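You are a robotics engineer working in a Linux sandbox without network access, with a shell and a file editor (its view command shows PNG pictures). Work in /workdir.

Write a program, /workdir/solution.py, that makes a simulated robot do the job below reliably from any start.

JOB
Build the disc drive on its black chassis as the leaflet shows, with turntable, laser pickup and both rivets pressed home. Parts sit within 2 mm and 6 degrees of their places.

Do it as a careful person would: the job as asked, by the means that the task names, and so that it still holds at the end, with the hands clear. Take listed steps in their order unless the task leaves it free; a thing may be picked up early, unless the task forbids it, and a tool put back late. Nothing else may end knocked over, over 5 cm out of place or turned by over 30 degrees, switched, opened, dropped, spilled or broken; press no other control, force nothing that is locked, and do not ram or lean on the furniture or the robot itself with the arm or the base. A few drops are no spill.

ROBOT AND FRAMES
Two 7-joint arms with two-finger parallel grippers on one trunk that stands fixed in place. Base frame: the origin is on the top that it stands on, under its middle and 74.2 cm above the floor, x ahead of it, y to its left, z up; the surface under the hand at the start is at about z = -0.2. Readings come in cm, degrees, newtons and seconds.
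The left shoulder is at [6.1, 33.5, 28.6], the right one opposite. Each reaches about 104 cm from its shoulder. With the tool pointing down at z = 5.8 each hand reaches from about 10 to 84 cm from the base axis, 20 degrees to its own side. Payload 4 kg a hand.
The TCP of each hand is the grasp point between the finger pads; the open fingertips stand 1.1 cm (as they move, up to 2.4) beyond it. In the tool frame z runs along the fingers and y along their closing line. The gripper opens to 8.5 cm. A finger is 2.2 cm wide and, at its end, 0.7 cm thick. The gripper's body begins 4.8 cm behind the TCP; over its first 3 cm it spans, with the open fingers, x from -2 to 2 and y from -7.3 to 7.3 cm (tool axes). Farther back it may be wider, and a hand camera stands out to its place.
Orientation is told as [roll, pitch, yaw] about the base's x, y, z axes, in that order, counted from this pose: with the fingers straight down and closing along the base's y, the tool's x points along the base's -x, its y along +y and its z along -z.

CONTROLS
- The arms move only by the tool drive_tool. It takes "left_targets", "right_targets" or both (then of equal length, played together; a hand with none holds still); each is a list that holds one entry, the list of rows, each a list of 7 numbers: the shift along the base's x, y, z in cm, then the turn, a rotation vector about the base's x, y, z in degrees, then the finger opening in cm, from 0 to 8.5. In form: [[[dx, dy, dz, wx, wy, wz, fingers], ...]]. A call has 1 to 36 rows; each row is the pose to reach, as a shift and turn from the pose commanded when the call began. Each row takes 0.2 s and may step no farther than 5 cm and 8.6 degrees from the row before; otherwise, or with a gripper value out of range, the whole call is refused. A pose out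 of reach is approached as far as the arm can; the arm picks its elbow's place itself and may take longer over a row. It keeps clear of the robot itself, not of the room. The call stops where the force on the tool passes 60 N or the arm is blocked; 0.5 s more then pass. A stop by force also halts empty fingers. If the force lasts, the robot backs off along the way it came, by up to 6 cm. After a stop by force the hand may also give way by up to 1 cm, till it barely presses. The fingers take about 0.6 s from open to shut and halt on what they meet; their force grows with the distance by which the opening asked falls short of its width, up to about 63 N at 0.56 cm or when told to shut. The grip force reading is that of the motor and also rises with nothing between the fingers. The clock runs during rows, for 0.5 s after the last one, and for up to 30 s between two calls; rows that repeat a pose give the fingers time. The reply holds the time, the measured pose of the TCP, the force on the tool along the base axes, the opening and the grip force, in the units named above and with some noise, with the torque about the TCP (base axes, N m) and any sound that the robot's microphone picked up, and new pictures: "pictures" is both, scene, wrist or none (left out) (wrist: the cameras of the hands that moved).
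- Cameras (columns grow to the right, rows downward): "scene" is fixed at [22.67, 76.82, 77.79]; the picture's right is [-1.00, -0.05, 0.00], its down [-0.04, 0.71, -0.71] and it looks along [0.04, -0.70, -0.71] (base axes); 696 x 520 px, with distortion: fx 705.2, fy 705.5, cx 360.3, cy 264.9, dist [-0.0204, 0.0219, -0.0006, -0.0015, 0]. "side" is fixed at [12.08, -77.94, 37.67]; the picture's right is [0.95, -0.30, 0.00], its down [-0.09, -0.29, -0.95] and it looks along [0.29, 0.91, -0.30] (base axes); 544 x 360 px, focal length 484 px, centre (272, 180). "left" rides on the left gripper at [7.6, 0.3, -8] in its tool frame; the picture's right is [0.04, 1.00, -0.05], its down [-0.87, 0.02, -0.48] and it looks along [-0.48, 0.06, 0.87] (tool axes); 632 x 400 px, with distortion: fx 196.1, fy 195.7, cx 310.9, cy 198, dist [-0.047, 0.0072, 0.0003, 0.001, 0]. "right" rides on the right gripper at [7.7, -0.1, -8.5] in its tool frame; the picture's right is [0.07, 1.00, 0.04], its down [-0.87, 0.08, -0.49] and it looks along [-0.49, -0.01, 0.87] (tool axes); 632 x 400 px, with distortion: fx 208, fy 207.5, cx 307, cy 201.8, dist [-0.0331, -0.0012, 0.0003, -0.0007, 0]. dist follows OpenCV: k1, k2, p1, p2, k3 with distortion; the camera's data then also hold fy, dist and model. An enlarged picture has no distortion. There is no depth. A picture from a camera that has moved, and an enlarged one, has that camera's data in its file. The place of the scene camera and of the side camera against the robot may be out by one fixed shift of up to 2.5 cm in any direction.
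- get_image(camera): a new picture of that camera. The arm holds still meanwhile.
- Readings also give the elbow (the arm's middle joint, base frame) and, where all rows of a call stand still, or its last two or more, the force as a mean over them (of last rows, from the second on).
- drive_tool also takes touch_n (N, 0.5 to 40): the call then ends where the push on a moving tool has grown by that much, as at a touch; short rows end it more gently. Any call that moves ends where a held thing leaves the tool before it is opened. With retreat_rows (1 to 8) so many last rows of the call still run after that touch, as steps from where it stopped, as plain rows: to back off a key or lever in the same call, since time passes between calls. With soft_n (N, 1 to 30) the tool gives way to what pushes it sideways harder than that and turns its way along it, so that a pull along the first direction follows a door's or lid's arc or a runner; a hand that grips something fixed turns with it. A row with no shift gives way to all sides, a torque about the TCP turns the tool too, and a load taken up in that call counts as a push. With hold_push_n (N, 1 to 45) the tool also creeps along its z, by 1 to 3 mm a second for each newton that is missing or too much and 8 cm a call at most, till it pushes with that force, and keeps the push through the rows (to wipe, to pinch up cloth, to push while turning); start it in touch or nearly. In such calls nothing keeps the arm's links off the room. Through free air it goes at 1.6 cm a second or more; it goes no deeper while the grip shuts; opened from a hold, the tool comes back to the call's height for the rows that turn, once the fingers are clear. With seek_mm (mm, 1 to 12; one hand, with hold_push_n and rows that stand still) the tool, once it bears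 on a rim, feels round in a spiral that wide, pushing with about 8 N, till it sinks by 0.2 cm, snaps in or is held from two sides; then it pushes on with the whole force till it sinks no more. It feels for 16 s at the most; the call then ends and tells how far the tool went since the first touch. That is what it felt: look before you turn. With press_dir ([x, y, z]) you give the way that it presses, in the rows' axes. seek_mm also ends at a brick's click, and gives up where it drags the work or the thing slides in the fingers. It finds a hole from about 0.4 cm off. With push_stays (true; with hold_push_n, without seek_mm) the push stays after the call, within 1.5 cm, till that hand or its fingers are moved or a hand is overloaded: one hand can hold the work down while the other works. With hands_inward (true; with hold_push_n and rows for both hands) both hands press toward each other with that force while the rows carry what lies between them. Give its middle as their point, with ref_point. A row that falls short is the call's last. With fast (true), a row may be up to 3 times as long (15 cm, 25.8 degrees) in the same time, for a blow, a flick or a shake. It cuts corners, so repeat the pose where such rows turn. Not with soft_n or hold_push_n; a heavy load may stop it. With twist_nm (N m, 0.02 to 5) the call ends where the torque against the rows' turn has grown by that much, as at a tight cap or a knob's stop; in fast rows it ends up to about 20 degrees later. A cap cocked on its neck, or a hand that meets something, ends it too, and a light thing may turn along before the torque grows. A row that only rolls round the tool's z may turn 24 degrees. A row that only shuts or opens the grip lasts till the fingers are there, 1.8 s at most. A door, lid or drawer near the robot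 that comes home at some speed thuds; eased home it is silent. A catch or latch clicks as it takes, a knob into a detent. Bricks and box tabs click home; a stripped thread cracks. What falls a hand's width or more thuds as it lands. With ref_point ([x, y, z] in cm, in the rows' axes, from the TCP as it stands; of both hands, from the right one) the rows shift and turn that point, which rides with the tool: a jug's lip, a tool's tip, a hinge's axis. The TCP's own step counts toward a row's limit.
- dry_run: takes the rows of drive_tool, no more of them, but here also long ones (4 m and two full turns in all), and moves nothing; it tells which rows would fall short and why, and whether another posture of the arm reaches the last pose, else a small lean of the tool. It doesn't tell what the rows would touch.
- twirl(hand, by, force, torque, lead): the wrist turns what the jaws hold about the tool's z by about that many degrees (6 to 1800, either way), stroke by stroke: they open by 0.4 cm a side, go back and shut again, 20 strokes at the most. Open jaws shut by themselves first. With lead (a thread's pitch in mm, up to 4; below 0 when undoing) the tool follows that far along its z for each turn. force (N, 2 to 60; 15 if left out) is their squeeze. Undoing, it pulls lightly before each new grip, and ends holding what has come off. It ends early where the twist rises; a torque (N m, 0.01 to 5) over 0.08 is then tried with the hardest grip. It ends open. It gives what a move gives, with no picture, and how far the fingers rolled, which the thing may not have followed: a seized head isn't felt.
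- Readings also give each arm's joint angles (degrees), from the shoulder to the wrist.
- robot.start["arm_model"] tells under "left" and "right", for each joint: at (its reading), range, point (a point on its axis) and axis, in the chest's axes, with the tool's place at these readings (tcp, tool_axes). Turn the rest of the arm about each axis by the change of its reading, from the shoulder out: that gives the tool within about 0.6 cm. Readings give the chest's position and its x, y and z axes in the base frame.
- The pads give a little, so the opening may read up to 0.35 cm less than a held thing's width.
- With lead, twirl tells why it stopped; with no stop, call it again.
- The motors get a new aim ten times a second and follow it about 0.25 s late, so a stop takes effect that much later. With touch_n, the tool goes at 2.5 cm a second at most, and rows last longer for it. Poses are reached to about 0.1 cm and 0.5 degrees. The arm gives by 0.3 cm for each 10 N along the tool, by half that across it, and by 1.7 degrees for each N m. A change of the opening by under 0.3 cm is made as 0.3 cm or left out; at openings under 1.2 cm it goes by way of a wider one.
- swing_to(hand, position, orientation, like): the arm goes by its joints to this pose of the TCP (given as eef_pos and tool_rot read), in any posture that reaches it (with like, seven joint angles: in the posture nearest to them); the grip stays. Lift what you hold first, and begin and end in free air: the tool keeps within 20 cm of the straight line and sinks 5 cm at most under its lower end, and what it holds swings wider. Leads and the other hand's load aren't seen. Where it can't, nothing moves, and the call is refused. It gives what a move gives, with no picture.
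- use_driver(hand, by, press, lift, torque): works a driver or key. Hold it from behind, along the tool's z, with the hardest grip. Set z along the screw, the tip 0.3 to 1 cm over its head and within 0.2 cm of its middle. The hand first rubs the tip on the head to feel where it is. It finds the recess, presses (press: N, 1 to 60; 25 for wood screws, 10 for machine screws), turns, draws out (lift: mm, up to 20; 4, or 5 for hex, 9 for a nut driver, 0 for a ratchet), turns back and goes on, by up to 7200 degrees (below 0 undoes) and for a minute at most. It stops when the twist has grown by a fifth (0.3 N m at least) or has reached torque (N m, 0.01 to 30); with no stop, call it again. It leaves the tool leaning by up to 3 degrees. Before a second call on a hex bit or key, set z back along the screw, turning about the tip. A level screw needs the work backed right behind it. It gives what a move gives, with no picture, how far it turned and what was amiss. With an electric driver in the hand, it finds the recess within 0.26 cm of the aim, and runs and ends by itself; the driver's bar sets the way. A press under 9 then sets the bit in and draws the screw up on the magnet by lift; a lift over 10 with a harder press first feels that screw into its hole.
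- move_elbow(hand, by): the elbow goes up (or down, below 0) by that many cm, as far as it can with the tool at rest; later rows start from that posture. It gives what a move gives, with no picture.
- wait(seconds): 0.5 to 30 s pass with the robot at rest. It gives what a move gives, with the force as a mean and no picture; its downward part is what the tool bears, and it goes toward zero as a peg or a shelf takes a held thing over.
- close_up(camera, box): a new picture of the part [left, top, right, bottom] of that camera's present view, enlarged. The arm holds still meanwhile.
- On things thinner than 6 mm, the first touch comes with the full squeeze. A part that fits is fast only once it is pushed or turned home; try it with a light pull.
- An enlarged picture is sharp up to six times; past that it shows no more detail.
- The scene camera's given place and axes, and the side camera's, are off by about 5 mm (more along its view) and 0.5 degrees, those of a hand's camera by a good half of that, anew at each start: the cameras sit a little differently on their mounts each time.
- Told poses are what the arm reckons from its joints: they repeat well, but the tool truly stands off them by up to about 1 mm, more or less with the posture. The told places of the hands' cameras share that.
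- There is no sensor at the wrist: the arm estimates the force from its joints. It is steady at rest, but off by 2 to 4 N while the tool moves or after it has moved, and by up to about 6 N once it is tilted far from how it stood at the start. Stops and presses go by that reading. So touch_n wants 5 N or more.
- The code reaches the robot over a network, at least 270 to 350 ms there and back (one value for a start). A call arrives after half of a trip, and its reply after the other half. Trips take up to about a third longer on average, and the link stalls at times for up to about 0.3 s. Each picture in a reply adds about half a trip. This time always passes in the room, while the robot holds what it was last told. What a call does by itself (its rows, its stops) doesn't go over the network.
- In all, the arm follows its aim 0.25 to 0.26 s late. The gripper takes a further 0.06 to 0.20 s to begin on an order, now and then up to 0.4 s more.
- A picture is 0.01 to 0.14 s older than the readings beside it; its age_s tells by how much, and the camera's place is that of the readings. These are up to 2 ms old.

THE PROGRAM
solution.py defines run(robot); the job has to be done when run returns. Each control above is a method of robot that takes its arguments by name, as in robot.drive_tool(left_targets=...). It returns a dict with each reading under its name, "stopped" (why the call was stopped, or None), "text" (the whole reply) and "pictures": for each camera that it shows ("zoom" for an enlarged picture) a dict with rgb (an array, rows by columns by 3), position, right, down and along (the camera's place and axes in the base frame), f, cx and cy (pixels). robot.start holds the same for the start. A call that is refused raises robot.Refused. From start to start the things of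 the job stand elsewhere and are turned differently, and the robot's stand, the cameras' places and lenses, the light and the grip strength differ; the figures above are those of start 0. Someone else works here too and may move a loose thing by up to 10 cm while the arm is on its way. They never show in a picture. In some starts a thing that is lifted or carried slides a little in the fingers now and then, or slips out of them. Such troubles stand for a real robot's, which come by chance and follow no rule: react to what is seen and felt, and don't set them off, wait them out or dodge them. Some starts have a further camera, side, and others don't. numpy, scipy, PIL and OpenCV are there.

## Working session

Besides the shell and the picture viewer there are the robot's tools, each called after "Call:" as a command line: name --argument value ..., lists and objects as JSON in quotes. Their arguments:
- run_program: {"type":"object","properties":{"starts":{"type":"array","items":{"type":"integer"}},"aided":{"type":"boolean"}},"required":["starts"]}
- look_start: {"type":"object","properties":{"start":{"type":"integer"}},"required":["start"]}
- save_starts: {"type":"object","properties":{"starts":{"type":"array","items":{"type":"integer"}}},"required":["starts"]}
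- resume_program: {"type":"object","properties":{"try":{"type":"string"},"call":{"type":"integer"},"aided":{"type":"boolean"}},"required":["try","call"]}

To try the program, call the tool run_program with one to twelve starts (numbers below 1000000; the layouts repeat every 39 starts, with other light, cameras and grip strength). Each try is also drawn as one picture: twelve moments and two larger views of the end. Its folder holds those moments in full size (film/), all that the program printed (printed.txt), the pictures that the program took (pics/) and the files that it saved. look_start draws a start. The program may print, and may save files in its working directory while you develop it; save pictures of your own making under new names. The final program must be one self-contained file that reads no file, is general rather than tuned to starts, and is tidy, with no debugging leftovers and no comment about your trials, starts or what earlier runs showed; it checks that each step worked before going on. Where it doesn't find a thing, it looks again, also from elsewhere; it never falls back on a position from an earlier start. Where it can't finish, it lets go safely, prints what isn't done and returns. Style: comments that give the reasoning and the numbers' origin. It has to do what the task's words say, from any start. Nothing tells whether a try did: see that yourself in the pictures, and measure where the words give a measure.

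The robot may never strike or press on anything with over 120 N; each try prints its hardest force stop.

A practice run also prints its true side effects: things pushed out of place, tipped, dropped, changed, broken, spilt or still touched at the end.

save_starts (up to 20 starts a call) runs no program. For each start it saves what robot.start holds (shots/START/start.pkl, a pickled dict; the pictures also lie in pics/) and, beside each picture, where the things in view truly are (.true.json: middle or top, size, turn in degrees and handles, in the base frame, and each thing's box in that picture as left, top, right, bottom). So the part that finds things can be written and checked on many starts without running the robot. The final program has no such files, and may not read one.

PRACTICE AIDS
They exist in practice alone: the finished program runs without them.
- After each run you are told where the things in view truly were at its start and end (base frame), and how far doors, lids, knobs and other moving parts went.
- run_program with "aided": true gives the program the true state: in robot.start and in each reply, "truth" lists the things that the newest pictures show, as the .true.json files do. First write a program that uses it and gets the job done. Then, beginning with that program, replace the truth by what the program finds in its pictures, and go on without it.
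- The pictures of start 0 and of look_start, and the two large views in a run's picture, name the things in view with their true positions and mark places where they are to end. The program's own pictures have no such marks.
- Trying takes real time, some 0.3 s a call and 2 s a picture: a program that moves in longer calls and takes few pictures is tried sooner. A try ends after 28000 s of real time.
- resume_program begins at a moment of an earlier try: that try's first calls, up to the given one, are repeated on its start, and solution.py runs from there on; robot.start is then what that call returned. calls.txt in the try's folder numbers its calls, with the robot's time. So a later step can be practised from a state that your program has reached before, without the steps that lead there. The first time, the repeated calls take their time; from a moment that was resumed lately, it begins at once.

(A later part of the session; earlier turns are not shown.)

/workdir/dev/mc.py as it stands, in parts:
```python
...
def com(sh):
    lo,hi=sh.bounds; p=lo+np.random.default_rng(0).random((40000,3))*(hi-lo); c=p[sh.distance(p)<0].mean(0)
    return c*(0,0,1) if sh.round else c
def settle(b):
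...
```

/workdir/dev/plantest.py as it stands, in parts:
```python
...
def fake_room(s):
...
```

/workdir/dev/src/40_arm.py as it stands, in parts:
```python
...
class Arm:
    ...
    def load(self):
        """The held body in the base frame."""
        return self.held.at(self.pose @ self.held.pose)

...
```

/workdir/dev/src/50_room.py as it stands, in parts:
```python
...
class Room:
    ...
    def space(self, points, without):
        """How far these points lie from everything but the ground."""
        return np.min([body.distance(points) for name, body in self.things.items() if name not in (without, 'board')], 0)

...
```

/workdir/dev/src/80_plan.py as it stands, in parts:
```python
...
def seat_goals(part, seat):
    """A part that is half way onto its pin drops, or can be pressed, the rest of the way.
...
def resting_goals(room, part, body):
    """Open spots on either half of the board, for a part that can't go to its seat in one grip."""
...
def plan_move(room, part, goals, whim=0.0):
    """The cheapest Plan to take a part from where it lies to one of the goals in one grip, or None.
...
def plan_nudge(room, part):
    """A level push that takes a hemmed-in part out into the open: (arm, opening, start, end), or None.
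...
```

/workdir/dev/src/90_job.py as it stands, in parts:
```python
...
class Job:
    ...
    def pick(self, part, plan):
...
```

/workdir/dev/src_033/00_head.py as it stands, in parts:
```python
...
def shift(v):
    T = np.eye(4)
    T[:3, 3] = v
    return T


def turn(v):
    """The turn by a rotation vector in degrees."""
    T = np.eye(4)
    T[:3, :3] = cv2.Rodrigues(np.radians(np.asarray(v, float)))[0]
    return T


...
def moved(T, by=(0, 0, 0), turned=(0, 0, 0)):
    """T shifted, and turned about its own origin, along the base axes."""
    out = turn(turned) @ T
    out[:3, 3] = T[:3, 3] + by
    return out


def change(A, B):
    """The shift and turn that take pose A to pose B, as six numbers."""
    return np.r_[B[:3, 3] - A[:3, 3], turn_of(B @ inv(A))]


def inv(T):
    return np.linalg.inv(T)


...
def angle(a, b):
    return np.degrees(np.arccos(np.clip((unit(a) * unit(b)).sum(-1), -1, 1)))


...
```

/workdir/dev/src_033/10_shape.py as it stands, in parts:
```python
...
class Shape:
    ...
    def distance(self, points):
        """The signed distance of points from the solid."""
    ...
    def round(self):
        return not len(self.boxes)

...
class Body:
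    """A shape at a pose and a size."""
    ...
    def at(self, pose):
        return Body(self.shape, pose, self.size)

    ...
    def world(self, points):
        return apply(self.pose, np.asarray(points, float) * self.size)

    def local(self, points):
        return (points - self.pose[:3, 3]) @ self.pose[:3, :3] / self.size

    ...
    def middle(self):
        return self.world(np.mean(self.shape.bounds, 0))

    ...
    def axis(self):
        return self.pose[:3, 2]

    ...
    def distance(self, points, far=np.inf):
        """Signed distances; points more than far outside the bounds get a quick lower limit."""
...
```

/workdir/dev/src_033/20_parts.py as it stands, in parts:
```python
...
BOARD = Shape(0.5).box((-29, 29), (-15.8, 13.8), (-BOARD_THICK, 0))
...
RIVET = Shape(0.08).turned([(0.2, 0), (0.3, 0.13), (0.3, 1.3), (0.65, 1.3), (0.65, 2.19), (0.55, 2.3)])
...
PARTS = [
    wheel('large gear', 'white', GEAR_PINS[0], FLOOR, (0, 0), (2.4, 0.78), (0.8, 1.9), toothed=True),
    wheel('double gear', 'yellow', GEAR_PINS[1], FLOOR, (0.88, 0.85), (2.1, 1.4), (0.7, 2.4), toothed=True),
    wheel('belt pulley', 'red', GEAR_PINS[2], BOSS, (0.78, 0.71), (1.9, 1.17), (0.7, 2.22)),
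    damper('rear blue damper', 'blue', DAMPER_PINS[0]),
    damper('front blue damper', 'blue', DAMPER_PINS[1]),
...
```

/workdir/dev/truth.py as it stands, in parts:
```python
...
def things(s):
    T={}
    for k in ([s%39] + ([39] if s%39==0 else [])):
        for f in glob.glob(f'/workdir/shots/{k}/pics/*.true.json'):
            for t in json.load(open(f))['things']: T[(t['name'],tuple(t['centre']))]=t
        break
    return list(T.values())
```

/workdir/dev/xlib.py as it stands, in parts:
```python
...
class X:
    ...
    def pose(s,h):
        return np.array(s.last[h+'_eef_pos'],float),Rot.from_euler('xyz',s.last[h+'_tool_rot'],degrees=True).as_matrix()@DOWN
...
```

Call:
run_program --starts '[201,268,240,241,242,243,244,245,246,247,248,283]'

```text
start 201: the program ran to its end; ended at 871 s after 465 calls; force stops 0; side effects: none; picture: runs/037_start201/film.png
truly, at the start (base frame, cm): rubber damper middle [27.0, 1.2, 1.3], turned 44.0 degrees; rubber damper middle [23.5, 10.3, 1.3], turned -24.0 degrees; rubber damper middle [18.2, -0.1, 0.4], turned -3.0 degrees; rubber damper middle [48.1, 8.6, 1.3], turned -171.0 degrees; motor frame middle [43.8, -36.8, 1.5], turned 99.0 degrees; large gear middle [27.9, -44.1, 1.6], turned -61.0 degrees; double gear middle [46.5, -4.9, 1.8], turned -9.0 degrees; belt pulley middle [32.8, 4.8, 1.7], turned 113.0 degrees; clamp bridge middle [24.5, -35.6, 1.2], turned 36.0 degrees; disc clamper middle [17.8, -18.5, 0.7], turned -7.0 degrees; laser pickup middle [36.3, -40.1, 1.3], turned 95.0 degrees; disc turntable middle [28.2, 11.5, 1.3], turned -37.0 degrees; push rivet middle [22.8, -14.8, 1.3], turned -36.0 degrees; push rivet middle [25.2, -10.8, 1.3], turned 126.0 degrees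; disc drive leaflet middle [60.9, -17.5, 12.2], turned -91.0 degrees; drive chassis middle [35.3, -15.5, 3.6], turned -91.0 degrees
truly, at the end (base frame, cm): rubber damper middle [37.3, -13.7, 2.5], turned 73.0 degrees; rubber damper middle [33.3, -13.6, 2.5], turned -22.0 degrees; rubber damper middle [37.1, -22.9, 2.5], turned 23.0 degrees; rubber damper middle [33.2, -22.8, 2.5], turned -167.0 degrees; motor frame middle [35.2, -18.3, 4.1], turned -91.0 degrees; large gear middle [32.0, -9.3, 2.7], turned -77.0 degrees; double gear middle [35.1, -8.1, 3.0], turned -28.0 degrees; belt pulley middle [37.7, -9.3, 3.7], turned 99.0 degrees; clamp bridge middle [35.2, -15.5, 6.5], turned 89.0 degrees; disc clamper middle [35.2, -15.5, 6.7], turned -65.0 degrees; laser pickup middle [35.2, -19.9, 4.8], turned -91.0 degrees; disc turntable middle [35.3, -15.5, 4.8], turned -12.0 degrees; push rivet middle [30.1, -15.4, 6.2], turned 88.0 degrees; push rivet middle [40.4, -15.6, 6.2], turned 50.0 degrees; green signal plug middle [37.3, -69.1, 0.3], turned 53.0 degrees; green signal plug middle [37.4, -60.8, 0.3], turned 99.0 degrees
Trying again: the fingers didn't get down to the rear rivet.
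The drive is built.

start 268: the program ran to its end; ended at 857 s after 471 calls; force stops 0; side effects: none; picture: runs/037_start268/film.png
truly, at the start (base frame, cm): rubber damper middle [25.0, 5.1, -0.2], turned 82.0 degrees; rubber damper middle [17.1, -1.1, -0.2], turned -101.0 degrees; rubber damper middle [16.1, 4.0, -0.2], turned 130.0 degrees; rubber damper middle [38.0, 5.6, -0.2], turned -172.0 degrees; motor frame middle [45.0, -42.6, 0.8], turned -24.0 degrees; large gear middle [46.2, 3.7, 0.9], turned -74.0 degrees; double gear middle [47.6, -9.4, 1.1], turned -115.0 degrees; belt pulley middle [23.4, -12.7, 1.0], turned 97.0 degrees; clamp bridge middle [27.2, -46.6, 0.5], turned 166.0 degrees; disc clamper middle [35.8, -0.2, 0.9], turned -91.0 degrees; laser pickup middle [24.2, -34.8, 0.6], turned 175.0 degrees; disc turntable middle [35.5, -52.5, 0.6], turned -110.0 degrees; push rivet middle [31.4, -10.7, 0.6], turned 77.0 degrees; push rivet middle [29.5, -7.1, 0.6], turned 64.0 degrees; disc drive leaflet middle [62.0, -22.3, 12.0], turned -84.0 degrees; drive chassis middle [36.2, -24.9, 2.9], turned -84.0 degrees
truly, at the end (base frame, cm): rubber damper middle [34.1, -23.4, 1.8], turned 56.0 degrees; rubber damper middle [38.0, -23.0, 1.8], turned -71.0 degrees; rubber damper middle [35.0, -32.4, 1.8], turned -165.0 degrees; rubber damper middle [38.9, -32.0, 1.8], turned -51.0 degrees; motor frame middle [36.5, -27.7, 3.4], turned -84.0 degrees; large gear middle [32.3, -19.2, 2.1], turned -77.0 degrees; double gear middle [35.2, -17.7, 2.3], turned -117.0 degrees; belt pulley middle [37.8, -18.6, 3.0], turned 109.0 degrees; clamp bridge middle [36.2, -24.9, 5.8], turned -84.0 degrees; disc clamper middle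 [36.2, -25.0, 5.9], turned -160.0 degrees; laser pickup middle [36.7, -29.3, 4.1], turned -84.0 degrees; disc turntable middle [36.2, -25.0, 4.1], turned -70.0 degrees; push rivet middle [41.3, -24.4, 5.5], turned 92.0 degrees; push rivet middle [31.1, -25.4, 5.5], turned 148.0 degrees; green signal plug middle [46.9, -66.9, -0.4], turned 96.0 degrees; green signal lead middle [34.3, -71.1, -0.7]
Trying again: the belt pulley didn't come up with the fingers.
The drive is built.

start 240: the program ran to its end; ended at 942 s after 493 calls; force stops 0; side effects: none; picture: runs/037_start240/film.png
truly, at the start (base frame, cm): rubber damper middle [27.0, 1.2, 1.3], turned 44.0 degrees; rubber damper middle [23.5, 10.3, 1.3], turned -24.0 degrees; rubber damper middle [18.2, -0.1, 0.4], turned -3.0 degrees; rubber damper middle [48.1, 8.6, 1.3], turned -171.0 degrees; motor frame middle [43.8, -36.8, 1.5], turned 99.0 degrees; large gear middle [27.9, -44.1, 1.6], turned -61.0 degrees; double gear middle [46.5, -4.9, 1.8], turned -9.0 degrees; belt pulley middle [32.8, 4.8, 1.7], turned 113.0 degrees; clamp bridge middle [24.5, -35.6, 1.2], turned 36.0 degrees; disc clamper middle [17.8, -18.5, 0.7], turned -7.0 degrees; laser pickup middle [36.3, -40.1, 1.3], turned 95.0 degrees; disc turntable middle [28.2, 11.5, 1.3], turned -37.0 degrees; push rivet middle [22.8, -14.8, 1.3], turned -36.0 degrees; push rivet middle [25.2, -10.8, 1.3], turned 126.0 degrees; disc drive leaflet middle [60.9, -17.5, 12.2], turned -91.0 degrees; drive chassis middle [35.3, -15.5, 3.6], turned -91.0 degrees
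truly, at the end (base frame, cm): rubber damper middle [37.3, -13.7, 2.5], turned 16.0 degrees; rubber damper middle [33.3, -13.6, 2.5], turned -67.0 degrees; rubber damper middle [37.2, -22.9, 2.5], turned -58.0 degrees; rubber damper middle [33.1, -22.8, 2.5], turned -165.0 degrees; motor frame middle [35.2, -18.3, 4.1], turned -91.0 degrees; large gear middle [32.0, -9.2, 2.7], turned -15.0 degrees; double gear middle [35.1, -8.1, 3.0], turned -13.0 degrees; belt pulley middle [37.7, -9.4, 3.7], turned 87.0 degrees; clamp bridge middle [35.2, -15.5, 6.5], turned 89.0 degrees; disc clamper middle [35.2, -15.5, 6.7], turned -74.0 degrees; laser pickup middle [35.2, -19.9, 4.8], turned -92.0 degrees; disc turntable middle [35.3, -15.5, 4.8], turned -7.0 degrees; push rivet middle [30.1, -15.4, 6.2], turned 150.0 degrees; push rivet middle [40.4, -15.6, 6.2], turned 11.0 degrees; green signal plug middle [37.3, -69.1, 0.3], turned 53.0 degrees; green signal plug middle [37.5, -60.8, 0.3], turned 98.0 degrees
The drive is built.

start 241: the program ran to its end; ended at 894 s after 480 calls; force stops 0; side effects: none; picture: runs/037_start241/film.png
truly, at the start (base frame, cm): rubber damper middle [31.9, 32.7, 1.6], turned -25.0 degrees; rubber damper middle [25.5, -4.1, 1.6], turned 94.0 degrees; rubber damper middle [20.4, 5.3, 1.6], turned 175.0 degrees; rubber damper middle [46.2, 26.2, 1.6], turned 122.0 degrees; motor frame middle [41.4, -17.5, 1.8], turned 149.0 degrees; large gear middle [44.6, 31.4, 1.9], turned -93.0 degrees; double gear middle [48.4, 18.1, 2.1], turned 14.0 degrees; belt pulley middle [38.3, 27.0, 2.0], turned -158.0 degrees; clamp bridge middle [22.6, -18.1, 1.4], turned -90.0 degrees; disc clamper middle [25.1,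 -25.6, 1.9], turned -35.0 degrees; laser pickup middle [33.9, -12.2, 1.6], turned 92.0 degrees; disc turntable middle [18.5, -26.1, 1.5], turned 124.0 degrees; push rivet middle [33.6, 18.5, 1.5], turned -26.0 degrees; push rivet middle [26.6, 9.1, 1.5], turned -84.0 degrees; drive chassis middle [36.2, 2.3, 4.0], turned -96.0 degrees; teal job board middle [35.1, 2.4, 1.3], turned -96.0 degrees
truly, at the end (base frame, cm): rubber damper middle [34.3, 4.4, 2.9], turned -42.0 degrees; rubber damper middle [38.5, 3.9, 2.9], turned 73.0 degrees; rubber damper middle [37.5, -5.7, 2.9], turned 158.0 degrees; rubber damper middle [33.3, -5.3, 2.9], turned 127.0 degrees; motor frame middle [35.9, -0.7, 4.5], turned -96.0 degrees; large gear middle [33.3, 9.2, 3.1], turned -145.0 degrees; double gear middle [36.6, 10.0, 3.4], turned 9.0 degrees; belt pulley middle [39.2, 8.5, 4.2], turned -153.0 degrees; clamp bridge middle [36.2, 2.3, 7.1], turned -96.0 degrees; disc clamper middle [36.2, 2.2, 7.3], turned -77.0 degrees; laser pickup middle [35.7, -2.4, 5.3], turned -96.0 degrees; disc turntable middle [36.2, 2.2, 5.3], turned 113.0 degrees; push rivet middle [30.7, 2.8, 6.8], turned -58.0 degrees; push rivet middle [41.6, 1.7, 6.8], turned 55.0 degrees; yellow signal plug middle [37.8, -64.9, 0.5], turned 129.0 degrees; yellow signal plug middle [30.2, -68.0, 0.5], turned 59.0 degrees
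Trying again: the rear orange damper isn't where it was.
The drive is built.

start 242: the program ran to its end; ended at 911 s after 472 calls; force stops 0; side effects: none; picture: runs/037_start242/film.png
truly, at the start (base frame, cm): rubber damper middle [30.4, 26.1, 1.2], turned -9.0 degrees; rubber damper middle [23.6, 25.9, 1.2], turned 155.0 degrees; rubber damper middle [19.7, 26.1, 1.2], turned -20.0 degrees; rubber damper middle [27.6, 22.4, 1.2], turned 12.0 degrees; motor frame middle [46.1, -19.8, 1.4], turned 117.0 degrees; large gear middle [28.4, 13.3, 1.4], turned 126.0 degrees; double gear middle [22.7, -9.0, 1.7], turned -159.0 degrees; belt pulley middle [38.5, 15.2, 1.6], turned -151.0 degrees; clamp bridge middle [27.3, -22.2, 1.0], turned -172.0 degrees; disc clamper middle [45.8, 5.8, 1.5], turned 68.0 degrees; laser pickup middle [33.9, -20.6, 1.2], turned -169.0 degrees; disc turntable middle [36.5, -32.7, 0.8], turned 128.0 degrees; push rivet middle [46.2, 28.7, 1.1], turned -31.0 degrees; push rivet middle [16.3, 20.5, 0.2], turned -26.0 degrees; drive chassis middle [35.7, -1.7, 3.5], turned -85.0 degrees; teal job board middle [34.7, -1.8, 0.8], turned -85.0 degrees
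truly, at the end (base frame, cm): rubber damper middle [37.6, 0.4, 2.4], turned 67.0 degrees; rubber damper middle [38.5, -9.1, 2.4], turned 1.0 degrees; motor frame middle [36.0, -4.6, 4.1], turned -85.0 degrees; large gear middle [31.7, 4.4, 2.7], turned 121.0 degrees; double gear middle [34.7, 5.9, 2.9], turned -168.0 degrees; belt pulley middle [37.5, 4.9, 3.7], turned -159.0 degrees; clamp bridge middle [35.7, -1.7, 6.6], turned -85.0 degrees; disc clamper middle [35.7, -1.6, 6.8], turned -5.0 degrees; laser pickup middle [36.1, -6.2, 4.8], turned -85.0 degrees; disc turntable middle [35.7, -1.7, 4.9], turned 64.0 degrees; push rivet middle [41.1, -1.2, 6.3], turned -135.0 degrees; push rivet middle [30.3, -2.2, 6.3], turned 153.0 degrees; yellow signal lead middle [34.6, -64.9, -0.2]; white signal plug middle [43.2, -59.8, 0.1], turned 66.0 degrees; yellow signal plug middle [44.7, -72.0, 0.1], turned 91.0 degrees; yellow signal plug middle [47.1, -69.1, 0.1], turned 49.0 degrees
The drive is built.

start 243: the program ran to its end; ended at 873 s after 487 calls; force stops 0; side effects: none; picture: runs/037_start243/film.png
truly, at the start (base frame, cm): rubber damper middle [27.8, 17.5, 1.3], turned -167.0 degrees; rubber damper middle [17.8, 11.6, 0.3], turned 72.0 degrees; rubber damper middle [17.3, 19.5, 0.3], turned -18.0 degrees; rubber damper middle [26.4, 24.5, 1.3], turned -150.0 degrees; motor frame middle [44.5, -19.6, 1.5], turned 74.0 degrees; large gear middle [39.5, 30.0, 1.1], turned 122.0 degrees; double gear middle [31.9, 21.6, 1.8], turned -86.0 degrees; belt pulley middle [46.7, 14.5, 1.7], turned -85.0 degrees; clamp bridge middle [27.2, -20.5, 1.1], turned 175.0 degrees; disc clamper middle [22.8, 13.7, 1.6], turned 6.0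 degrees; laser pickup middle [21.4, -33.1, 0.8], turned -9.0 degrees; disc turntable middle [38.2, -26.6, 1.2], turned -180.0 degrees; push rivet middle [25.1, 1.5, 1.2], turned 41.0 degrees; push rivet middle [20.2, -24.1, 0.3], turned -112.0 degrees; drive chassis middle [35.9, -1.3, 3.6], turned -85.0 degrees; teal job board middle [34.9, -1.3, 1.0], turned -85.0 degrees
truly, at the end (base frame, cm): rubber damper middle [37.7, 0.7, 2.5], turned -86.0 degrees; rubber damper middle [33.7, 0.3, 2.5], turned 84.0 degrees; rubber damper middle [34.5, -8.9, 2.5], turned -15.0 degrees; rubber damper middle [38.5, -8.6, 2.5], turned -158.0 degrees; motor frame middle [36.1, -4.1, 4.1], turned -85.0 degrees; large gear middle [32.0, 4.7, 2.7], turned 122.0 degrees; double gear middle [35.0, 6.1, 3.0], turned -89.0 degrees; belt pulley middle [37.7, 5.2, 3.7], turned -81.0 degrees; clamp bridge middle [35.9, -1.3, 6.5], turned 95.0 degrees; disc clamper middle [36.0, -1.3, 6.7], turned -9.0 degrees; laser pickup middle [36.3, -5.7, 4.8], turned -85.0 degrees; disc turntable middle [35.9, -1.3, 4.8], turned -138.0 degrees; push rivet middle [41.1, -0.8, 6.2], turned 101.0 degrees; push rivet middle [30.7, -1.7, 6.2], turned -163.0 degrees; yellow signal lead middle [32.7, -69.2, -0.1]; yellow signal plug middle [46.7, -62.5, 0.2], turned 97.0 degrees
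The drive is built.

start 244: the program ran to its end; ended at 815 s after 457 calls; force stops 0; side effects: none; picture: runs/037_start244/film.png
truly, at the start (base frame, cm): rubber damper middle [27.0, 5.0, 1.4], turned -138.0 degrees; rubber damper middle [29.7, -1.4, 1.4], turned -38.0 degrees; rubber damper middle [23.8, -16.1, 1.4], turned -129.0 degrees; rubber damper middle [32.2, 15.3, 0.5], turned -84.0 degrees; motor frame middle [45.5, -39.1, 1.6], turned 165.0 degrees; large gear middle [47.7, 16.7, 1.2], turned 152.0 degrees; double gear middle [34.2, 5.6, 1.9], turned 79.0 degrees; belt pulley middle [47.7, 8.2, 1.8], turned -100.0 degrees; clamp bridge middle [27.7, -35.5, 1.3], turned -26.0 degrees; disc clamper middle [24.0, -20.6, 1.7], turned 119.0 degrees; laser pickup middle [34.1, -35.1, 1.4], turned -3.0 degrees; disc turntable middle [20.9, -36.3, 0.5], turned 96.0 degrees; push rivet middle [20.7, 7.2, 1.4], turned -66.0 degrees; push rivet middle [20.4, -3.6, 0.8], turned 148.0 degrees; disc drive leaflet middle [63.2, -13.4, 13.9], turned -87.0 degrees; drive chassis middle [37.2, -14.7, 3.7], turned -87.0 degrees
truly, at the end (base frame, cm): rubber damper middle [35.1, -13.0, 2.6], turned -143.0 degrees; rubber damper middle [39.0, -12.8, 2.6], turned -91.0 degrees; rubber damper middle [39.5, -21.9, 2.6], turned -135.0 degrees; rubber damper middle [35.6, -22.1, 2.6], turned -117.0 degrees; motor frame middle [37.3, -17.4, 4.2], turned -87.0 degrees; large gear middle [33.5, -8.7, 2.9], turned 149.0 degrees; double gear middle [36.5, -7.4, 3.1], turned 49.0 degrees; belt pulley middle [39.1, -8.4, 3.8], turned -91.0 degrees; clamp bridge middle [37.2, -14.6, 6.6], turned -87.0 degrees; disc clamper middle [37.2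, -14.6, 6.8], turned -154.0 degrees; laser pickup middle [37.3, -19.0, 4.9], turned -87.0 degrees; disc turntable middle [37.1, -14.7, 5.0], turned 97.0 degrees; push rivet middle [32.0, -14.9, 6.3], turned -23.0 degrees; push rivet middle [42.3, -14.4, 6.3], turned 111.0 degrees; green signal plug middle [41.5, -65.3, 0.4], turned 81.0 degrees; white signal plug middle [46.2, -68.8, 0.4], turned 93.0 degrees
Trying again: the fingers didn't get down to the rear rivet.
The drive is built.

start 245: the program ran to its end; ended at 1002 s after 522 calls; force stops 0; side effects: none; picture: runs/037_start245/film.png
truly, at the start (base frame, cm): rubber damper middle [15.2, 28.5, 0.1], turned 92.0 degrees; rubber damper middle [21.3, 33.3, 0.9], turned -143.0 degrees; rubber damper middle [40.0, 37.5, 0.0], turned -174.0 degrees; rubber damper middle [17.0, 33.2, 0.9], turned -93.0 degrees; motor frame middle [41.3, -12.0, 1.1], turned 92.0 degrees; large gear middle [46.8, 33.4, 1.1], turned 54.0 degrees; double gear middle [41.3, 27.7, 1.4], turned 127.0 degrees; belt pulley middle [23.4, 0.6, 1.3], turned 69.0 degrees; clamp bridge middle [24.3, -12.9, 0.7], turned 177.0 degrees; disc clamper middle [30.8, 27.4, 1.2], turned 136.0 degrees; laser pickup middle [28.1, -23.3, 0.9], turned 31.0 degrees; disc turntable middle [33.5, -12.6, 0.8], turned -144.0 degrees; push rivet middle [32.1, 23.1, 0.8], turned 169.0 degrees; push rivet middle [21.3, 19.6, 0.8], turned 149.0 degrees; drive chassis middle [34.3, 6.3, 3.2], turned -87.0 degrees; teal job board middle [33.3, 6.3, 0.6], turned -87.0 degrees
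truly, at the end (base frame, cm): rubber damper middle [32.3, 8.0, 2.1], turned 138.0 degrees; rubber damper middle [36.3, 8.3, 2.1], turned 64.0 degrees; rubber damper middle [36.8, -1.0, 2.1], turned -135.0 degrees; rubber damper middle [32.8, -1.2, 2.1], turned -119.0 degrees; motor frame middle [34.5, 3.5, 3.7], turned -87.0 degrees; large gear middle [30.6, 12.4, 2.3], turned 26.0 degrees; double gear middle [33.7, 13.8, 2.6], turned 117.0 degrees; belt pulley middle [36.4, 12.7, 3.3], turned 64.0 degrees; clamp bridge middle [34.3, 6.3, 6.2], turned 93.0 degrees; disc clamper middle [34.3, 6.3, 6.3], turned 120.0 degrees; laser pickup middle [34.6, 1.9, 4.4], turned -87.0 degrees; disc turntable middle [34.4, 6.4, 4.5], turned -141.0 degrees; push rivet middle [39.6, 6.6, 5.9], turned -122.0 degrees; push rivet middle [29.1, 6.0, 5.9], turned 170.0 degrees; yellow signal plug middle [44.2, -67.2, -0.2], turned 43.0 degrees; red signal plug middle [44.7, -70.9, -0.2], turned 93.0 degrees
The drive is built.

start 246: the program ran to its end; ended at 923 s after 465 calls; force stops 0; side effects: none; picture: runs/037_start246/film.png
truly, at the start (base frame, cm): rubber damper middle [22.3, 15.7, 0.7], turned 28.0 degrees; rubber damper middle [36.0, 26.4, -0.2], turned -117.0 degrees; rubber damper middle [29.2, 12.1, 0.7], turned 82.0 degrees; rubber damper middle [16.5, 21.9, -0.2], turned 53.0 degrees; motor frame middle [47.0, -21.0, 0.9], turned -76.0 degrees; large gear middle [41.6, 25.4, 0.9], turned -92.0 degrees; double gear middle [36.9, 16.6, 1.2], turned 96.0 degrees; belt pulley middle [22.4, -6.8, 1.1], turned 3.0 degrees; clamp bridge middle [27.9, -24.5, 0.5], turned -164.0 degrees; disc clamper middle [33.1, 19.5, 1.0], turned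 -5.0 degrees; laser pickup middle [33.7, -34.5, -0.2], turned 22.0 degrees; disc turntable middle [23.6, -11.2, 0.6], turned -68.0 degrees; push rivet middle [25.2, 1.5, 0.6], turned 58.0 degrees; push rivet middle [23.2, 22.9, 0.6], turned -178.0 degrees; drive chassis middle [35.8, -3.3, 2.9], turned -84.0 degrees; teal job board middle [34.8, -3.4, 0.4], turned -84.0 degrees
truly, at the end (base frame, cm): rubber damper middle [37.6, -1.3, 1.9], turned 108.0 degrees; rubber damper middle [33.7, -1.8, 1.9], turned 134.0 degrees; rubber damper middle [38.5, -10.3, 1.9], turned 88.0 degrees; rubber damper middle [34.6, -10.7, 1.9], turned 21.0 degrees; motor frame middle [36.1, -6.1, 3.4], turned -84.0 degrees; large gear middle [31.9, 2.4, 2.1], turned -88.0 degrees; double gear middle [34.7, 3.9, 2.3], turned 90.0 degrees; belt pulley middle [37.4, 3.0, 3.1], turned 15.0 degrees; clamp bridge middle [35.8, -3.3, 5.8], turned -84.0 degrees; disc clamper middle [35.8, -3.3, 6.0], turned -32.0 degrees; laser pickup middle [36.3, -7.6, 4.1], turned -84.0 degrees; disc turntable middle [35.8, -3.3, 4.2], turned -80.0 degrees; push rivet middle [40.9, -2.8, 5.5], turned -109.0 degrees; push rivet middle [30.7, -3.9, 5.5], turned -169.0 degrees; white signal lead middle [38.3, -62.0, -0.7]; yellow signal plug middle [43.7, -70.5, -0.4], turned 50.0 degrees
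The drive is built.

start 247: the program ran to its end; ended at 848 s after 466 calls; force stops 0; side effects: none; picture: runs/037_start247/film.png
truly, at the start (base frame, cm): rubber damper middle [24.9, 9.0, 1.5], turned 37.0 degrees; rubber damper middle [24.2, 20.6, 0.6], turned -174.0 degrees; rubber damper middle [48.8, 22.5, 0.6], turned -121.0 degrees; rubber damper middle [44.1, 22.5, 0.6], turned 11.0 degrees; motor frame middle [38.8, -27.4, 1.7], turned -104.0 degrees; large gear middle [18.6, 22.0, 0.9], turned 107.0 degrees; double gear middle [44.7, 0.8, 1.9], turned 159.0 degrees; belt pulley middle [31.0, 9.9, 1.8], turned 170.0 degrees; clamp bridge middle [23.7, -27.8, 1.3], turned -179.0 degrees; disc clamper middle [29.7, -26.6, 1.7], turned 96.0 degrees; laser pickup middle [17.7, -37.8, 0.6], turned 156.0 degrees; disc turntable middle [16.7, -8.5, 0.6], turned -24.0 degrees; push rivet middle [16.8, -19.1, 0.6], turned -26.0 degrees; push rivet middle [21.6, 5.9, 1.4], turned -111.0 degrees; disc drive leaflet middle [60.0, -8.3, 13.7], turned -90.0 degrees; drive chassis middle [33.8, -8.4, 3.6], turned -90.0 degrees
truly, at the end (base frame, cm): rubber damper middle [35.8, -6.7, 2.6], turned 82.0 degrees; rubber damper middle [32.0, -6.7, 2.6], turned 108.0 degrees; rubber damper middle [32.0, -15.4, 2.6], turned -119.0 degrees; rubber damper middle [35.8, -15.4, 2.6], turned -46.0 degrees; motor frame middle [33.9, -11.1, 4.1], turned -90.0 degrees; large gear middle [30.7, -2.6, 2.8], turned 117.0 degrees; double gear middle [33.5, -1.5, 3.1], turned 163.0 degrees; belt pulley middle [36.0, -2.6, 3.8], turned 173.0 degrees; clamp bridge middle [33.8, -8.4, 6.4], turned -90.0 degrees; disc clamper middle [33.8, -8.4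, 6.5], turned 92.0 degrees; laser pickup middle [33.9, -12.6, 4.8], turned -90.0 degrees; disc turntable middle [33.9, -8.4, 4.8], turned -22.0 degrees; push rivet middle [29.0, -8.4, 6.1], turned 55.0 degrees; push rivet middle [38.7, -8.4, 6.1], turned 98.0 degrees; white signal plug middle [38.5, -63.5, 0.5], turned 50.0 degrees; white signal plug middle [41.9, -65.1, 0.5], turned 100.0 degrees
The drive is built.

start 248: the program ran to its end; ended at 846 s after 471 calls; force stops 0; side effects: none; picture: runs/037_start248/film.png
truly, at the start (base frame, cm): rubber damper middle [19.6, 20.4, 0.8], turned -47.0 degrees; rubber damper middle [19.7, 23.0, 0.8], turned -20.0 degrees; rubber damper middle [27.3, 9.7, 0.8], turned -18.0 degrees; rubber damper middle [36.5, 21.6, 0.8], turned 10.0 degrees; motor frame middle [36.7, -25.7, 1.0], turned -168.0 degrees; large gear middle [46.5, 22.1, 1.0], turned 94.0 degrees; double gear middle [41.4, 14.6, 1.3], turned 173.0 degrees; belt pulley middle [33.4, 15.2, 1.2], turned -149.0 degrees; clamp bridge middle [15.7, -21.4, 0.6], turned 178.0 degrees; disc clamper middle [25.9, -22.3, 1.1], turned 45.0 degrees; laser pickup middle [32.0, -34.3, 0.8], turned 101.0 degrees; disc turntable middle [25.5, -30.6, 0.7], turned -126.0 degrees; push rivet middle [22.7, 10.1, 0.7], turned -23.0 degrees; push rivet middle [22.3, 14.3, 0.7], turned -81.0 degrees; drive chassis middle [31.6, -4.9, 3.2], turned -97.0 degrees; disc drive leaflet middle [57.2, -10.0, 11.9], turned -96.0 degrees
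truly, at the end (base frame, cm): rubber damper middle [33.9, -3.2, 2.0], turned -58.0 degrees; rubber damper middle [29.7, -2.8, 2.0], turned -81.0 degrees; rubber damper middle [32.8, -12.7, 2.0], turned -17.0 degrees; rubber damper middle [28.6, -12.3, 2.0], turned 11.0 degrees; motor frame middle [31.3, -7.7, 3.7], turned -97.0 degrees; large gear middle [28.8, 1.9, 2.3], turned 98.0 degrees; double gear middle [32.2, 2.8, 2.5], turned 171.0 degrees; belt pulley middle [34.7, 1.3, 3.3], turned -150.0 degrees; clamp bridge middle [31.6, -4.9, 6.2], turned -97.0 degrees; disc clamper middle [31.7, -4.9, 6.4], turned -25.0 degrees; laser pickup middle [31.1, -9.4, 4.4], turned -96.0 degrees; disc turntable middle [31.6, -4.8, 4.5], turned -82.0 degrees; push rivet middle [37.0, -5.5, 5.9], turned 127.0 degrees; push rivet middle [26.2, -4.3, 5.9], turned -146.0 degrees; small disc player middle [47.2, -61.5, 2.4], turned -97.0 degrees; white signal plug middle [27.8, -68.2, -0.4], turned 73.0 degrees
The drive is built.

start 283: the program ran to its end; ended at 834 s after 461 calls; force stops 0; side effects: none; picture: runs/037_start283/film.png
truly, at the start (base frame, cm): rubber damper middle [27.0, 5.0, 1.4], turned -138.0 degrees; rubber damper middle [29.7, -1.4, 1.4], turned -38.0 degrees; rubber damper middle [23.8, -16.1, 1.4], turned -129.0 degrees; rubber damper middle [32.2, 15.3, 0.5], turned -84.0 degrees; motor frame middle [45.5, -39.1, 1.6], turned 165.0 degrees; large gear middle [47.7, 16.7, 1.2], turned 152.0 degrees; double gear middle [34.2, 5.6, 1.9], turned 79.0 degrees; belt pulley middle [47.7, 8.2, 1.8], turned -100.0 degrees; clamp bridge middle [27.7, -35.5, 1.3], turned -26.0 degrees; disc clamper middle [24.0, -20.6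, 1.7], turned 119.0 degrees; laser pickup middle [34.1, -35.1, 1.4], turned -3.0 degrees; disc turntable middle [20.9, -36.3, 0.5], turned 96.0 degrees; push rivet middle [20.8, 7.1, 1.4], turned -28.0 degrees; push rivet middle [20.3, -3.5, 0.8], turned 130.0 degrees; disc drive leaflet middle [63.2, -13.4, 13.9], turned -87.0 degrees; drive chassis middle [37.2, -14.7, 3.7], turned -87.0 degrees
truly, at the end (base frame, cm): rubber damper middle [35.1, -12.9, 2.6], turned -152.0 degrees; rubber damper middle [39.0, -12.8, 2.6], turned -97.0 degrees; rubber damper middle [39.5, -21.9, 2.6], turned -127.0 degrees; rubber damper middle [35.5, -22.1, 2.6], turned -125.0 degrees; motor frame middle [37.3, -17.4, 4.2], turned -87.0 degrees; large gear middle [33.5, -8.7, 2.9], turned 153.0 degrees; double gear middle [36.4, -7.3, 3.1], turned 50.0 degrees; belt pulley middle [39.1, -8.4, 3.8], turned -126.0 degrees; clamp bridge middle [37.1, -14.7, 6.6], turned -87.0 degrees; disc clamper middle [37.1, -14.6, 6.8], turned -175.0 degrees; laser pickup middle [37.4, -19.0, 4.9], turned -87.0 degrees; disc turntable middle [37.1, -14.6, 5.0], turned 91.0 degrees; push rivet middle [32.0, -14.9, 6.3], turned -165.0 degrees; push rivet middle [42.3, -14.4, 6.3], turned -167.0 degrees; green signal plug middle [41.4, -65.3, 0.4], turned 80.0 degrees; white signal plug middle [46.2, -68.8, 0.4], turned 93.0 degrees
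Trying again: the rear rivet isn't where it was.
The drive is built.
```

```bash
cd /workdir && cp -r dev/src dev/src_037; for d in runs/037_*; do echo -n "$(grep -c "'snap'" $d/log.txt) "; done; echo; grep -a "^catch\|^raised" runs/037*/log.txt | cut -c15-60 | tr '\n' ';'; echo; grep -n "NONE\|FAILED\|Error" /tmp/plan_new.txt | sed 's/gear.*| \([a-z]* [SNlr ]*\(NONE\|FAILED\)\)/\1/' | cut -c1-150; wc -l /tmp/plan_new.txt; dev/seg 037_start268 'belt pulley 0' 'rear blue' 220 | grep -v '^scan.*\[\]$\|^hint' | head -14; grep -a "heard" runs/037*/log.txt | grep -av snap | cut -c1-60,150-300
```

```text
4 4 4 4 4 4 4 4 4 4 4 4 
201/log.txt:catch 0.06 0.66 0.43;201/log.txt:catch 0.11 0.58 3.44;240/log.txt:catch 0.02 0.6 0.29;240/log.txt:catch 0.04 0.62 0.22;241/log.txt:catch 0.04 0.23 0.26;241/log.txt:catch 0.02 0.68 0.15;242/log.txt:catch 0.02 0.53 0.07;242/log.txt:catch 0.07 0.45 0.28;243/log.txt:catch 0.04 0.46 0.14;243/log.txt:catch 0.17 0.56 6.29;244/log.txt:catch 0.02 0.56 0.28;244/log.txt:catch 0.05 0.48 0.31;245/log.txt:catch 0.03 0.67 0.2;245/log.txt:catch 0.25 0.73 2.76;246/log.txt:catch 0.08 0.56 0.22;246/log.txt:catch 0.04 0.61 0.07;247/log.txt:catch 0.06 0.45 0.16;247/log.txt:catch 0.04 0.54 0.1;248/log.txt:catch 0.03 0.64 0.61;248/log.txt:catch 0.03 0.6 0.11;268/log.txt:catch 0.25 0.54 0.9;268/log.txt:catch 0.19 0.46 0.31;283/log.txt:catch 0.05 0.59 0.14;283/log.txt:catch 0.04 0.58 0.53;
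11:10 [ 37.2 -14.7] rive N NONE at [-14.29 -16.23   0.09] 70s
23:24 [33.4 -4. ] pick NONE at [ -0.74 -16.36   0.24] | brid l c8 l0/0 s26 | clam l c5 l0/0 s22 | rive Sr r c20 l12/78 s7 | rive r c23 l54/36 s13 54s
28:29 [ 35.8 -15.5] rive NONE at [ 16.33 -17.02  -0.25] 54s
37 /tmp/plan_new.txt
== belt pulley 0
i(0.84 0.97 187.29) i(0.82 0.95 368.23) lies [23.49 -12.72 0.97] 0 0.89
plan True 3.39 left 0 0.06 0.0 #97
before grip 0.74 0.83 154.3 [-0.04 0.03 -0.05 -0.03 -0.01 0]
  #102 l [23.48 -12.65 3.54] [-0.1 -0.2 110.2] F [0 1.2 1.8] w 2.41 0.1  
gripped 1.38 1.37 13.9
h(0.63 [0.04 0 0.03 -0.010) h(0.63 [0.04 -0.01 0.04 -0.140.03)   #105 l  [23.45 -12.77 6.03] [-0.1 -0.1 110.2] F [-1.2 1.2 -1.8] w 1.01 0.1 stopped in row 3 (left hand): the held thing left the tool; the commanded pose i
TROUBLE the belt pulley didn't come up with the fingers #105
== belt pulley 1
scan [23.45 -12.75 -0.13] (7 True) 2s [('belt pulley' [23.6 -12.7 1])]
i(0.83 0.97 187.76) i(0.83 0.96 378.66) lies [23.56 -12.72 0.96] 0 0.88
plan True 4.15 left 0 0.06 0.0 #111
before grip 0.74 0.85 158.47 [-0.05 0.01 -0.05 -0.03 -0.02 0]
  #116 l [23.53 -12.71 3.54] [0.2 0.2 112.8] F [-1.7 0.7 2.9] w 2.41 0  
```

```bash
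cd /workdir && grep -a "^== .*rivet\|^lies\|^plan\|^nudge" runs/033_start224/log.txt | tail -12 | cut -c1-120; cat > /tmp/b.py <<'E'
__name__='x'
exec(open('dev/plantest.py').read())
room,ch=fake_room(29)
for part in PARTS[:12]: room.things[part]=Body(part.shape,ch.pose@shift(np.multiply(part.seat,ch.size)),ch.size)
print([ (t['centre'],t['yaw'],t['tilt']) for t in things(29) if 'rivet' in t['name']])
P=load('033_start224')
B=[Body(RIVET,*p.z['bodies'][0]) for p in P if 'rivet:_gr2' in p.tag][::2]
part=PARTS[13]; room.things[PARTS[12]]=Body(RIVET,ch.pose@shift(np.multiply(PARTS[12].seat,ch.size)),ch.size)
seat=Body(part.shape,ch.pose@shift(np.multiply(part.seat,ch.size)),ch.size)
print(room.things[part].middle,room.things[part].axis)
for b in B:
    room.things[part]=b
    p=plan_move(room,part,seat_goals(part,seat)); q=plan_move(room,part,resting_goals(room,part,b)); print(b.middle,ch.local(b.middle),b.axis,p and p.cost,q and q.cost,plan_nudge(room,part) is not None)
E
OMP_NUM_THREADS=1 python /tmp/b.py | tail -30
```

```text
lies [22.47, -33.4, 1.19] 0.0 0.9
plan True 5.66 left 0.0 0.31 0.0
lies [35.4, 5.01, 1.67] 0.0 0.91
plan True 3.84 left 0.0 0.23 0.0
== rear rivet 0
lies [43.14, 10.76, 1.31] 89.41 0.9
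plan True 21.86 right 11.41 77.77 0.37
== front rivet 0
lies [18.65, -31.86, 0.37] 91.39 -0.07
plan False 12.84 left 10.61 12.0 0
lies [33.74, 3.77, 1.36] 87.79 0.95
plan True 19.37 left 9.79 77.93 0.55
[([43.0, 10.8, 1.4], -97.0, 90), ([18.7, -31.9, 0.5], -27.0, 90)]
[ 18.7  -31.9    0.45] [ 0.89 -0.45  0.  ]
[43.14 10.76  1.31] [-26.14   7.31   0.61] [0.12 0.99 0.01] 23.878900450965368 8.077230771662414 True
[ 18.65 -31.86   0.37] [ 16.29 -17.08  -0.33] [-0.89  0.46 -0.02] None 12.95001235247276 False
[33.74  3.77  1.36] [-19.18  -2.05   0.65] [0.51 0.86 0.04] 21.53169100580556 7.436367994212358 True
```

```bash
cd /workdir && cat dev/mc.py; cat dev/src/10_shape.py | sed -n 95,181p
```

```text
# Monte Carlo: a part falls anywhere in a stable pose; can the planner get it to its seat?   mc.py SEED N [regex]
import sys; A=sys.argv[1:]; sys.argv=['x','']
exec(open('dev/plantest.py').read())
from scipy.spatial import ConvexHull
import re
def com(sh):
    lo,hi=sh.bounds; p=lo+np.random.default_rng(0).random((40000,3))*(hi-lo); c=p[sh.distance(p)<0].mean(0)
    return c*(0,0,1) if sh.round else c
def settle(b):
    "rolls down the support function"
    V=np.concatenate(b.shape.pieces)-com(b.shape); d=-b.pose[2,:3].copy(); h=lambda d:(V@d.T).max(0); d0=d.copy()
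    for st in (.06,.02,.004):
        for _ in range(300):
            u=unit(np.cross(d,(.3,.5,.81))); v=np.cross(d,u); C=unit(d+st*circle(48)@np.array([u,v])); i=h(C).argmin()
            if h(C)[i]>=h(d)-1e-5: break
            d=C[i]
    return b.at(shift(b.middle)@turn(swing(b.pose[:3,:3]@d,-Z))@shift(-b.middle)@b.pose)
rng=np.random.default_rng(int(A[0]))
for n in range(int(A[1])):
    s=int(rng.integers(39))
    try: room,ch=fake_room(s)
    except IndexError: continue
    C=[i for i,p in enumerate(PARTS) if re.search(A[2] if len(A)>2 else '',p.name)]; k=C[rng.integers(len(C))]; part=PARTS[k]
    seat=lambda p:Body(p.shape,ch.pose@shift(np.multiply(p.seat,ch.size)),ch.size)
    for p in PARTS[:k]: room.things[p]=seat(p)
    T=np.eye(4); T[:3,:3]=Rotation.random(random_state=rng).as_matrix(); b=settle(Body(part.shape,T,ch.size))
    for _ in range(500):
        xy=rng.uniform((-24,-13),(24,9)); inside=(abs(xy)<(10,6)).all()
        b=b.at(moved(b.pose,ch.world((*xy,FLOOR*inside))-(*b.middle[:2],b.lowest)))
        if room.space(b.world(b.shape.points)+.15*Z,part).min()>0.05: break
    room.things[part]=b; st='%d %s at %s '%(s,part.name,xy.round()); t0=time.time()
    for j in range(5):
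        b=room.things[part]; st+='t%d '%round(angle(b.axis,Z)); p=plan_move(room,part,seat_goals(part,seat(part)))
        if p: st+='OK c%.0f'%p.cost; break
        p=plan_move(room,part,resting_goals(room,part,b))
        if p:
            b=b.at(p.place.pose@inv(p.pick.pose)@b.pose); st+='S%s(%d c%d) '%(p.arm.side[0],round(angle(b.axis,Z)),p.cost); room.arm=p.arm
            b=settle(b); room.things[part]=b.at(moved(b.pose,(ch.pose[2,3]-b.lowest)*Z)); continue
        q=plan_nudge(room,part)
        if not q: st+='NONE'; break
        st+='N '; room.things[part]=b.at(moved(b.pose,change(*q[2:])[:3]))
    else: st+='LOOP'
    print(st,'%.0fs'%(time.time()-t0),flush=True)
        enter = np.maximum((-od - root) / dd, np.minimum(a, b))
        leave = np.minimum((-od + root) / dd, np.maximum(a, b))
        return hidden | (np.maximum(enter, 0) < np.minimum(leave, 1)).any(1)

    def distance(self, points):
        """The signed distance of points from the solid."""
        p, b, c = points.T.copy()[:, None], self.boxes.T[..., None], self.cones.T[..., None]
        best = np.full(len(points), np.inf)
        for out in (np.maximum(b[:3] - p, p - b[3:]),
                    np.array([np.hypot(*(p[:2] - c[:2])) - c[2:4].max(0), np.maximum(c[4] - p[2], p[2] - c[5])])):
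            each = np.sqrt((np.maximum(out, 0) ** 2).sum(0)) + np.minimum(out.max(0), 0)
            best = np.minimum(best, each.min(0, initial=np.inf))
        return best

    @property
    def round(self):
        return not len(self.boxes)

    def pieces(self):
        """The corners of each convex piece."""
        return ([np.array(list(itertools.product(*zip(box[:3], box[3:])))) for box in self.boxes]
                + [np.c_[(x, y) + np.r_[r0 * circle(32), r1 * circle(32)], np.repeat((z0, z1), 32)]
                   for x, y, r0, r1, z0, z1 in self.cones])

    def bounds(self):
        corners = np.concatenate(self.pieces)
        return corners.min(0), corners.max(0)

    def radius(self):
        return float(norm(self.points - np.mean(self.bounds, 0)).max() + self.spacing)


class Body:
    """A shape at a pose and a size."""

    def __init__(self, shape, pose, size=1.0):
        self.shape, self.pose, self.size = shape, pose, size

    def at(self, pose):
        return Body(self.shape, pose, self.size)

    def scaled(self, factor, eye):
        """A larger or smaller body that looks just the same from eye."""
        return Body(self.shape, moved(self.pose, (factor - 1) * (self.pose[:3, 3] - eye)), self.size * factor)

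    def levelled(self):
        """The body turned about its middle till its axis points straight up or down."""
        upright = turn(swing(self.axis, np.copysign(1, self.axis[2]) * Z))
        return self.at(shift(self.middle) @ upright @ shift(-self.middle) @ self.pose)

    def world(self, points):
        return apply(self.pose, np.asarray(points, float) * self.size)

    def local(self, points):
        return (points - self.pose[:3, 3]) @ self.pose[:3, :3] / self.size

    def middle(self):
        return self.world(np.mean(self.shape.bounds, 0))

    @property
    def radius(self):
        return self.size * self.shape.radius

    @property
    def axis(self):
        return self.pose[:3, 2]

    @property
    def lowest(self):
        return self.world(self.shape.points)[:, 2].min()

    def hides(self, points, eye, grow=-0.02):
        return self.shape.hides(self.local(points), self.local(eye), grow)

    def distance(self, points, far=np.inf):
        """Signed distances; points more than far outside the bounds get a quick lower limit."""
        p = self.local(points)
        low, high = self.shape.bounds
        out = functools.reduce(np.maximum, np.maximum(low - p, p - high).T) * self.size
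        near = out < far
        if near.any():
            out[near] = self.shape.distance(p[near]) * self.size
        return out
```

```bash
cd /workdir && cat > dev/mc2.py <<'E'
# Monte Carlo over start-like poses, incl. off the board / leaning on its edge.  mc2.py FIRST LAST [regex]  (or list:a,b,c)
import sys; B=sys.argv[1:]; sys.argv=['x','0','0']
exec(open('dev/mc.py').read())
seeds=map(int,B[0].split(',')) if ',' in B[0] else range(int(B[0]),int(B[1]))
for seed in seeds:
    rng=np.random.default_rng(seed); s=int(rng.integers(39))
    try: room,ch=fake_room(s)
    except IndexError: continue
    k=int(rng.choice(14,p=np.array([1,1,1,1,1,1,1,1,2,2,1,1,5,5])/25)); part=PARTS[k]
    seat=lambda p:Body(p.shape,ch.pose@shift(np.multiply(p.seat,ch.size)),ch.size)
    for p in PARTS[:k]: room.things[p]=seat(p)
    board=room.things['board']; lo,hi=BOARD.bounds
    for _ in range(5000):
        xy=rng.uniform((-32,-20),(32,14)); edge=np.r_[lo[:2]-xy,xy-hi[:2]]; e=edge.argmax(); out=edge[e]
        b=Body(part.shape,turn(rng.uniform(0,360)*Z)@turn(90*Y*(part.shape is RIVET or part.soft and rng.random()<.3)),ch.size)
        c=b.world(com(part.shape)); b=b.at(moved(b.pose,ch.world((*xy,0))-(*c[:2],b.lowest)))
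        if out>0:
            n=ch.pose[:3,:3]@[(-1,0,0),(0,-1,0),(1,0,0),(0,1,0)][e]; b0=b
            for t in range(0,41):
                b=b0.at(shift(b0.middle)@turn(t*np.cross(Z,n))@shift(-b0.middle)@b0.pose); b=b.at(moved(b.pose,(room.table-b.lowest)*Z))
                if board.distance(b.world(b.shape.points)).min()>-0.01: break
            else: continue
            if t>25 or t and part.soft: continue
        pts=b.world(b.shape.points); sp=room.space(pts+.15*Z,part).min()
        if sp<0.3 or room.things['stands'].distance(pts).min()<2: continue
        if out>-1 or sp<1.5: break
    room.things[part]=b; st='%d L%d %s at %s base %s gap %.1f '%(seed,s,part.name,xy.round(1),b.middle[:2].round(),sp); t0=time.time()
    for j in range(5):
        b=room.things[part]; st+='t%d '%round(angle(b.axis,Z)); p=plan_move(room,part,seat_goals(part,seat(part)))
        if p: st+='OK c%.0f'%p.cost; break
        p=plan_move(room,part,resting_goals(room,part,b))
        if p:
            b=b.at(p.place.pose@inv(p.pick.pose)@b.pose); st+='S%s(%d c%d w%.1f) '%(p.arm.side[0],round(angle(b.axis,Z)),p.cost,p.width); room.arm=p.arm
            b=settle(b); room.things[part]=b.at(moved(b.pose,(ch.pose[2,3]-b.lowest)*Z)); continue
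        q=plan_nudge(room,part)
        if not q:
            nb=[o for o in PARTS[k+1:] if o in room.things and room.things[o].distance(b.middle[None])[0]<4]
            if nb: room.things.pop(nb[0]); st+='CLEAR '; continue
            st+='NONE axis %s'%(b.axis@ch.pose[:3,:3]).round(2); break
        st+='N '; room.things[part]=b.at(moved(b.pose,change(*q[2:])[:3]))
    else: st+='LOOP'
    print(st,'%.0fs'%(time.time()-t0),flush=True)
E
export OMP_NUM_THREADS=1; python dev/mc2.py 0 150 > /tmp/mc_a.txt 2>&1 & python dev/mc2.py 150 300 > /tmp/mc_b.txt 2>&1; wait; cat /tmp/mc_[ab].txt | wc -l; grep -hv OK /tmp/mc_[ab].txt
```

```text
12
Traceback (most recent call last):
  File "/workdir/dev/mc2.py", line 9, in <module>
    k=int(rng.choice(14,p=np.array([1,1,1,1,1,1,1,1,2,2,1,1,5,5])/25)); part=PARTS[k]
          ~~~~~~~~~~^^^^^^^^^^^^^^^^^^^^^^^^^^^^^^^^^^^^^^^^^^^^^^^^^
  File "numpy/random/_generator.pyx", line 894, in numpy.random._generator.Generator.choice
ValueError: Probabilities do not sum to 1. See Notes section of docstring for more information.
Traceback (most recent call last):
  File "/workdir/dev/mc2.py", line 9, in <module>
    k=int(rng.choice(14,p=np.array([1,1,1,1,1,1,1,1,2,2,1,1,5,5])/25)); part=PARTS[k]
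          ~~~~~~~~~~^^^^^^^^^^^^^^^^^^^^^^^^^^^^^^^^^^^^^^^^^^^^^^^^^
  File "numpy/random/_generator.pyx", line 894, in numpy.random._generator.Generator.choice
ValueError: Probabilities do not sum to 1. See Notes section of docstring for more information.
```

```bash
cd /workdir && sed -i 's#5,5\])/25#5,5])/24#' dev/mc2.py; export OMP_NUM_THREADS=1; timeout 570 python dev/mc2.py 0 150 > /tmp/mc_a.txt 2>&1 & timeout 570 python dev/mc2.py 150 300 > /tmp/mc_b.txt 2>&1; wait; cat /tmp/mc_[ab].txt | wc -l; grep -hv OK /tmp/mc_[ab].txt
```

```text
270
6 L17 turntable at [ 11.5 -15.8] base [ 16. -21.] gap 2.2 t0 CLEAR t0 NONE axis [0. 0. 1.] 10s
96 L32 rear rivet at [ 11.8 -16.8] base [ 22. -40.] gap 3.2 t90 NONE axis [0.36 0.93 0.  ] 18s
```

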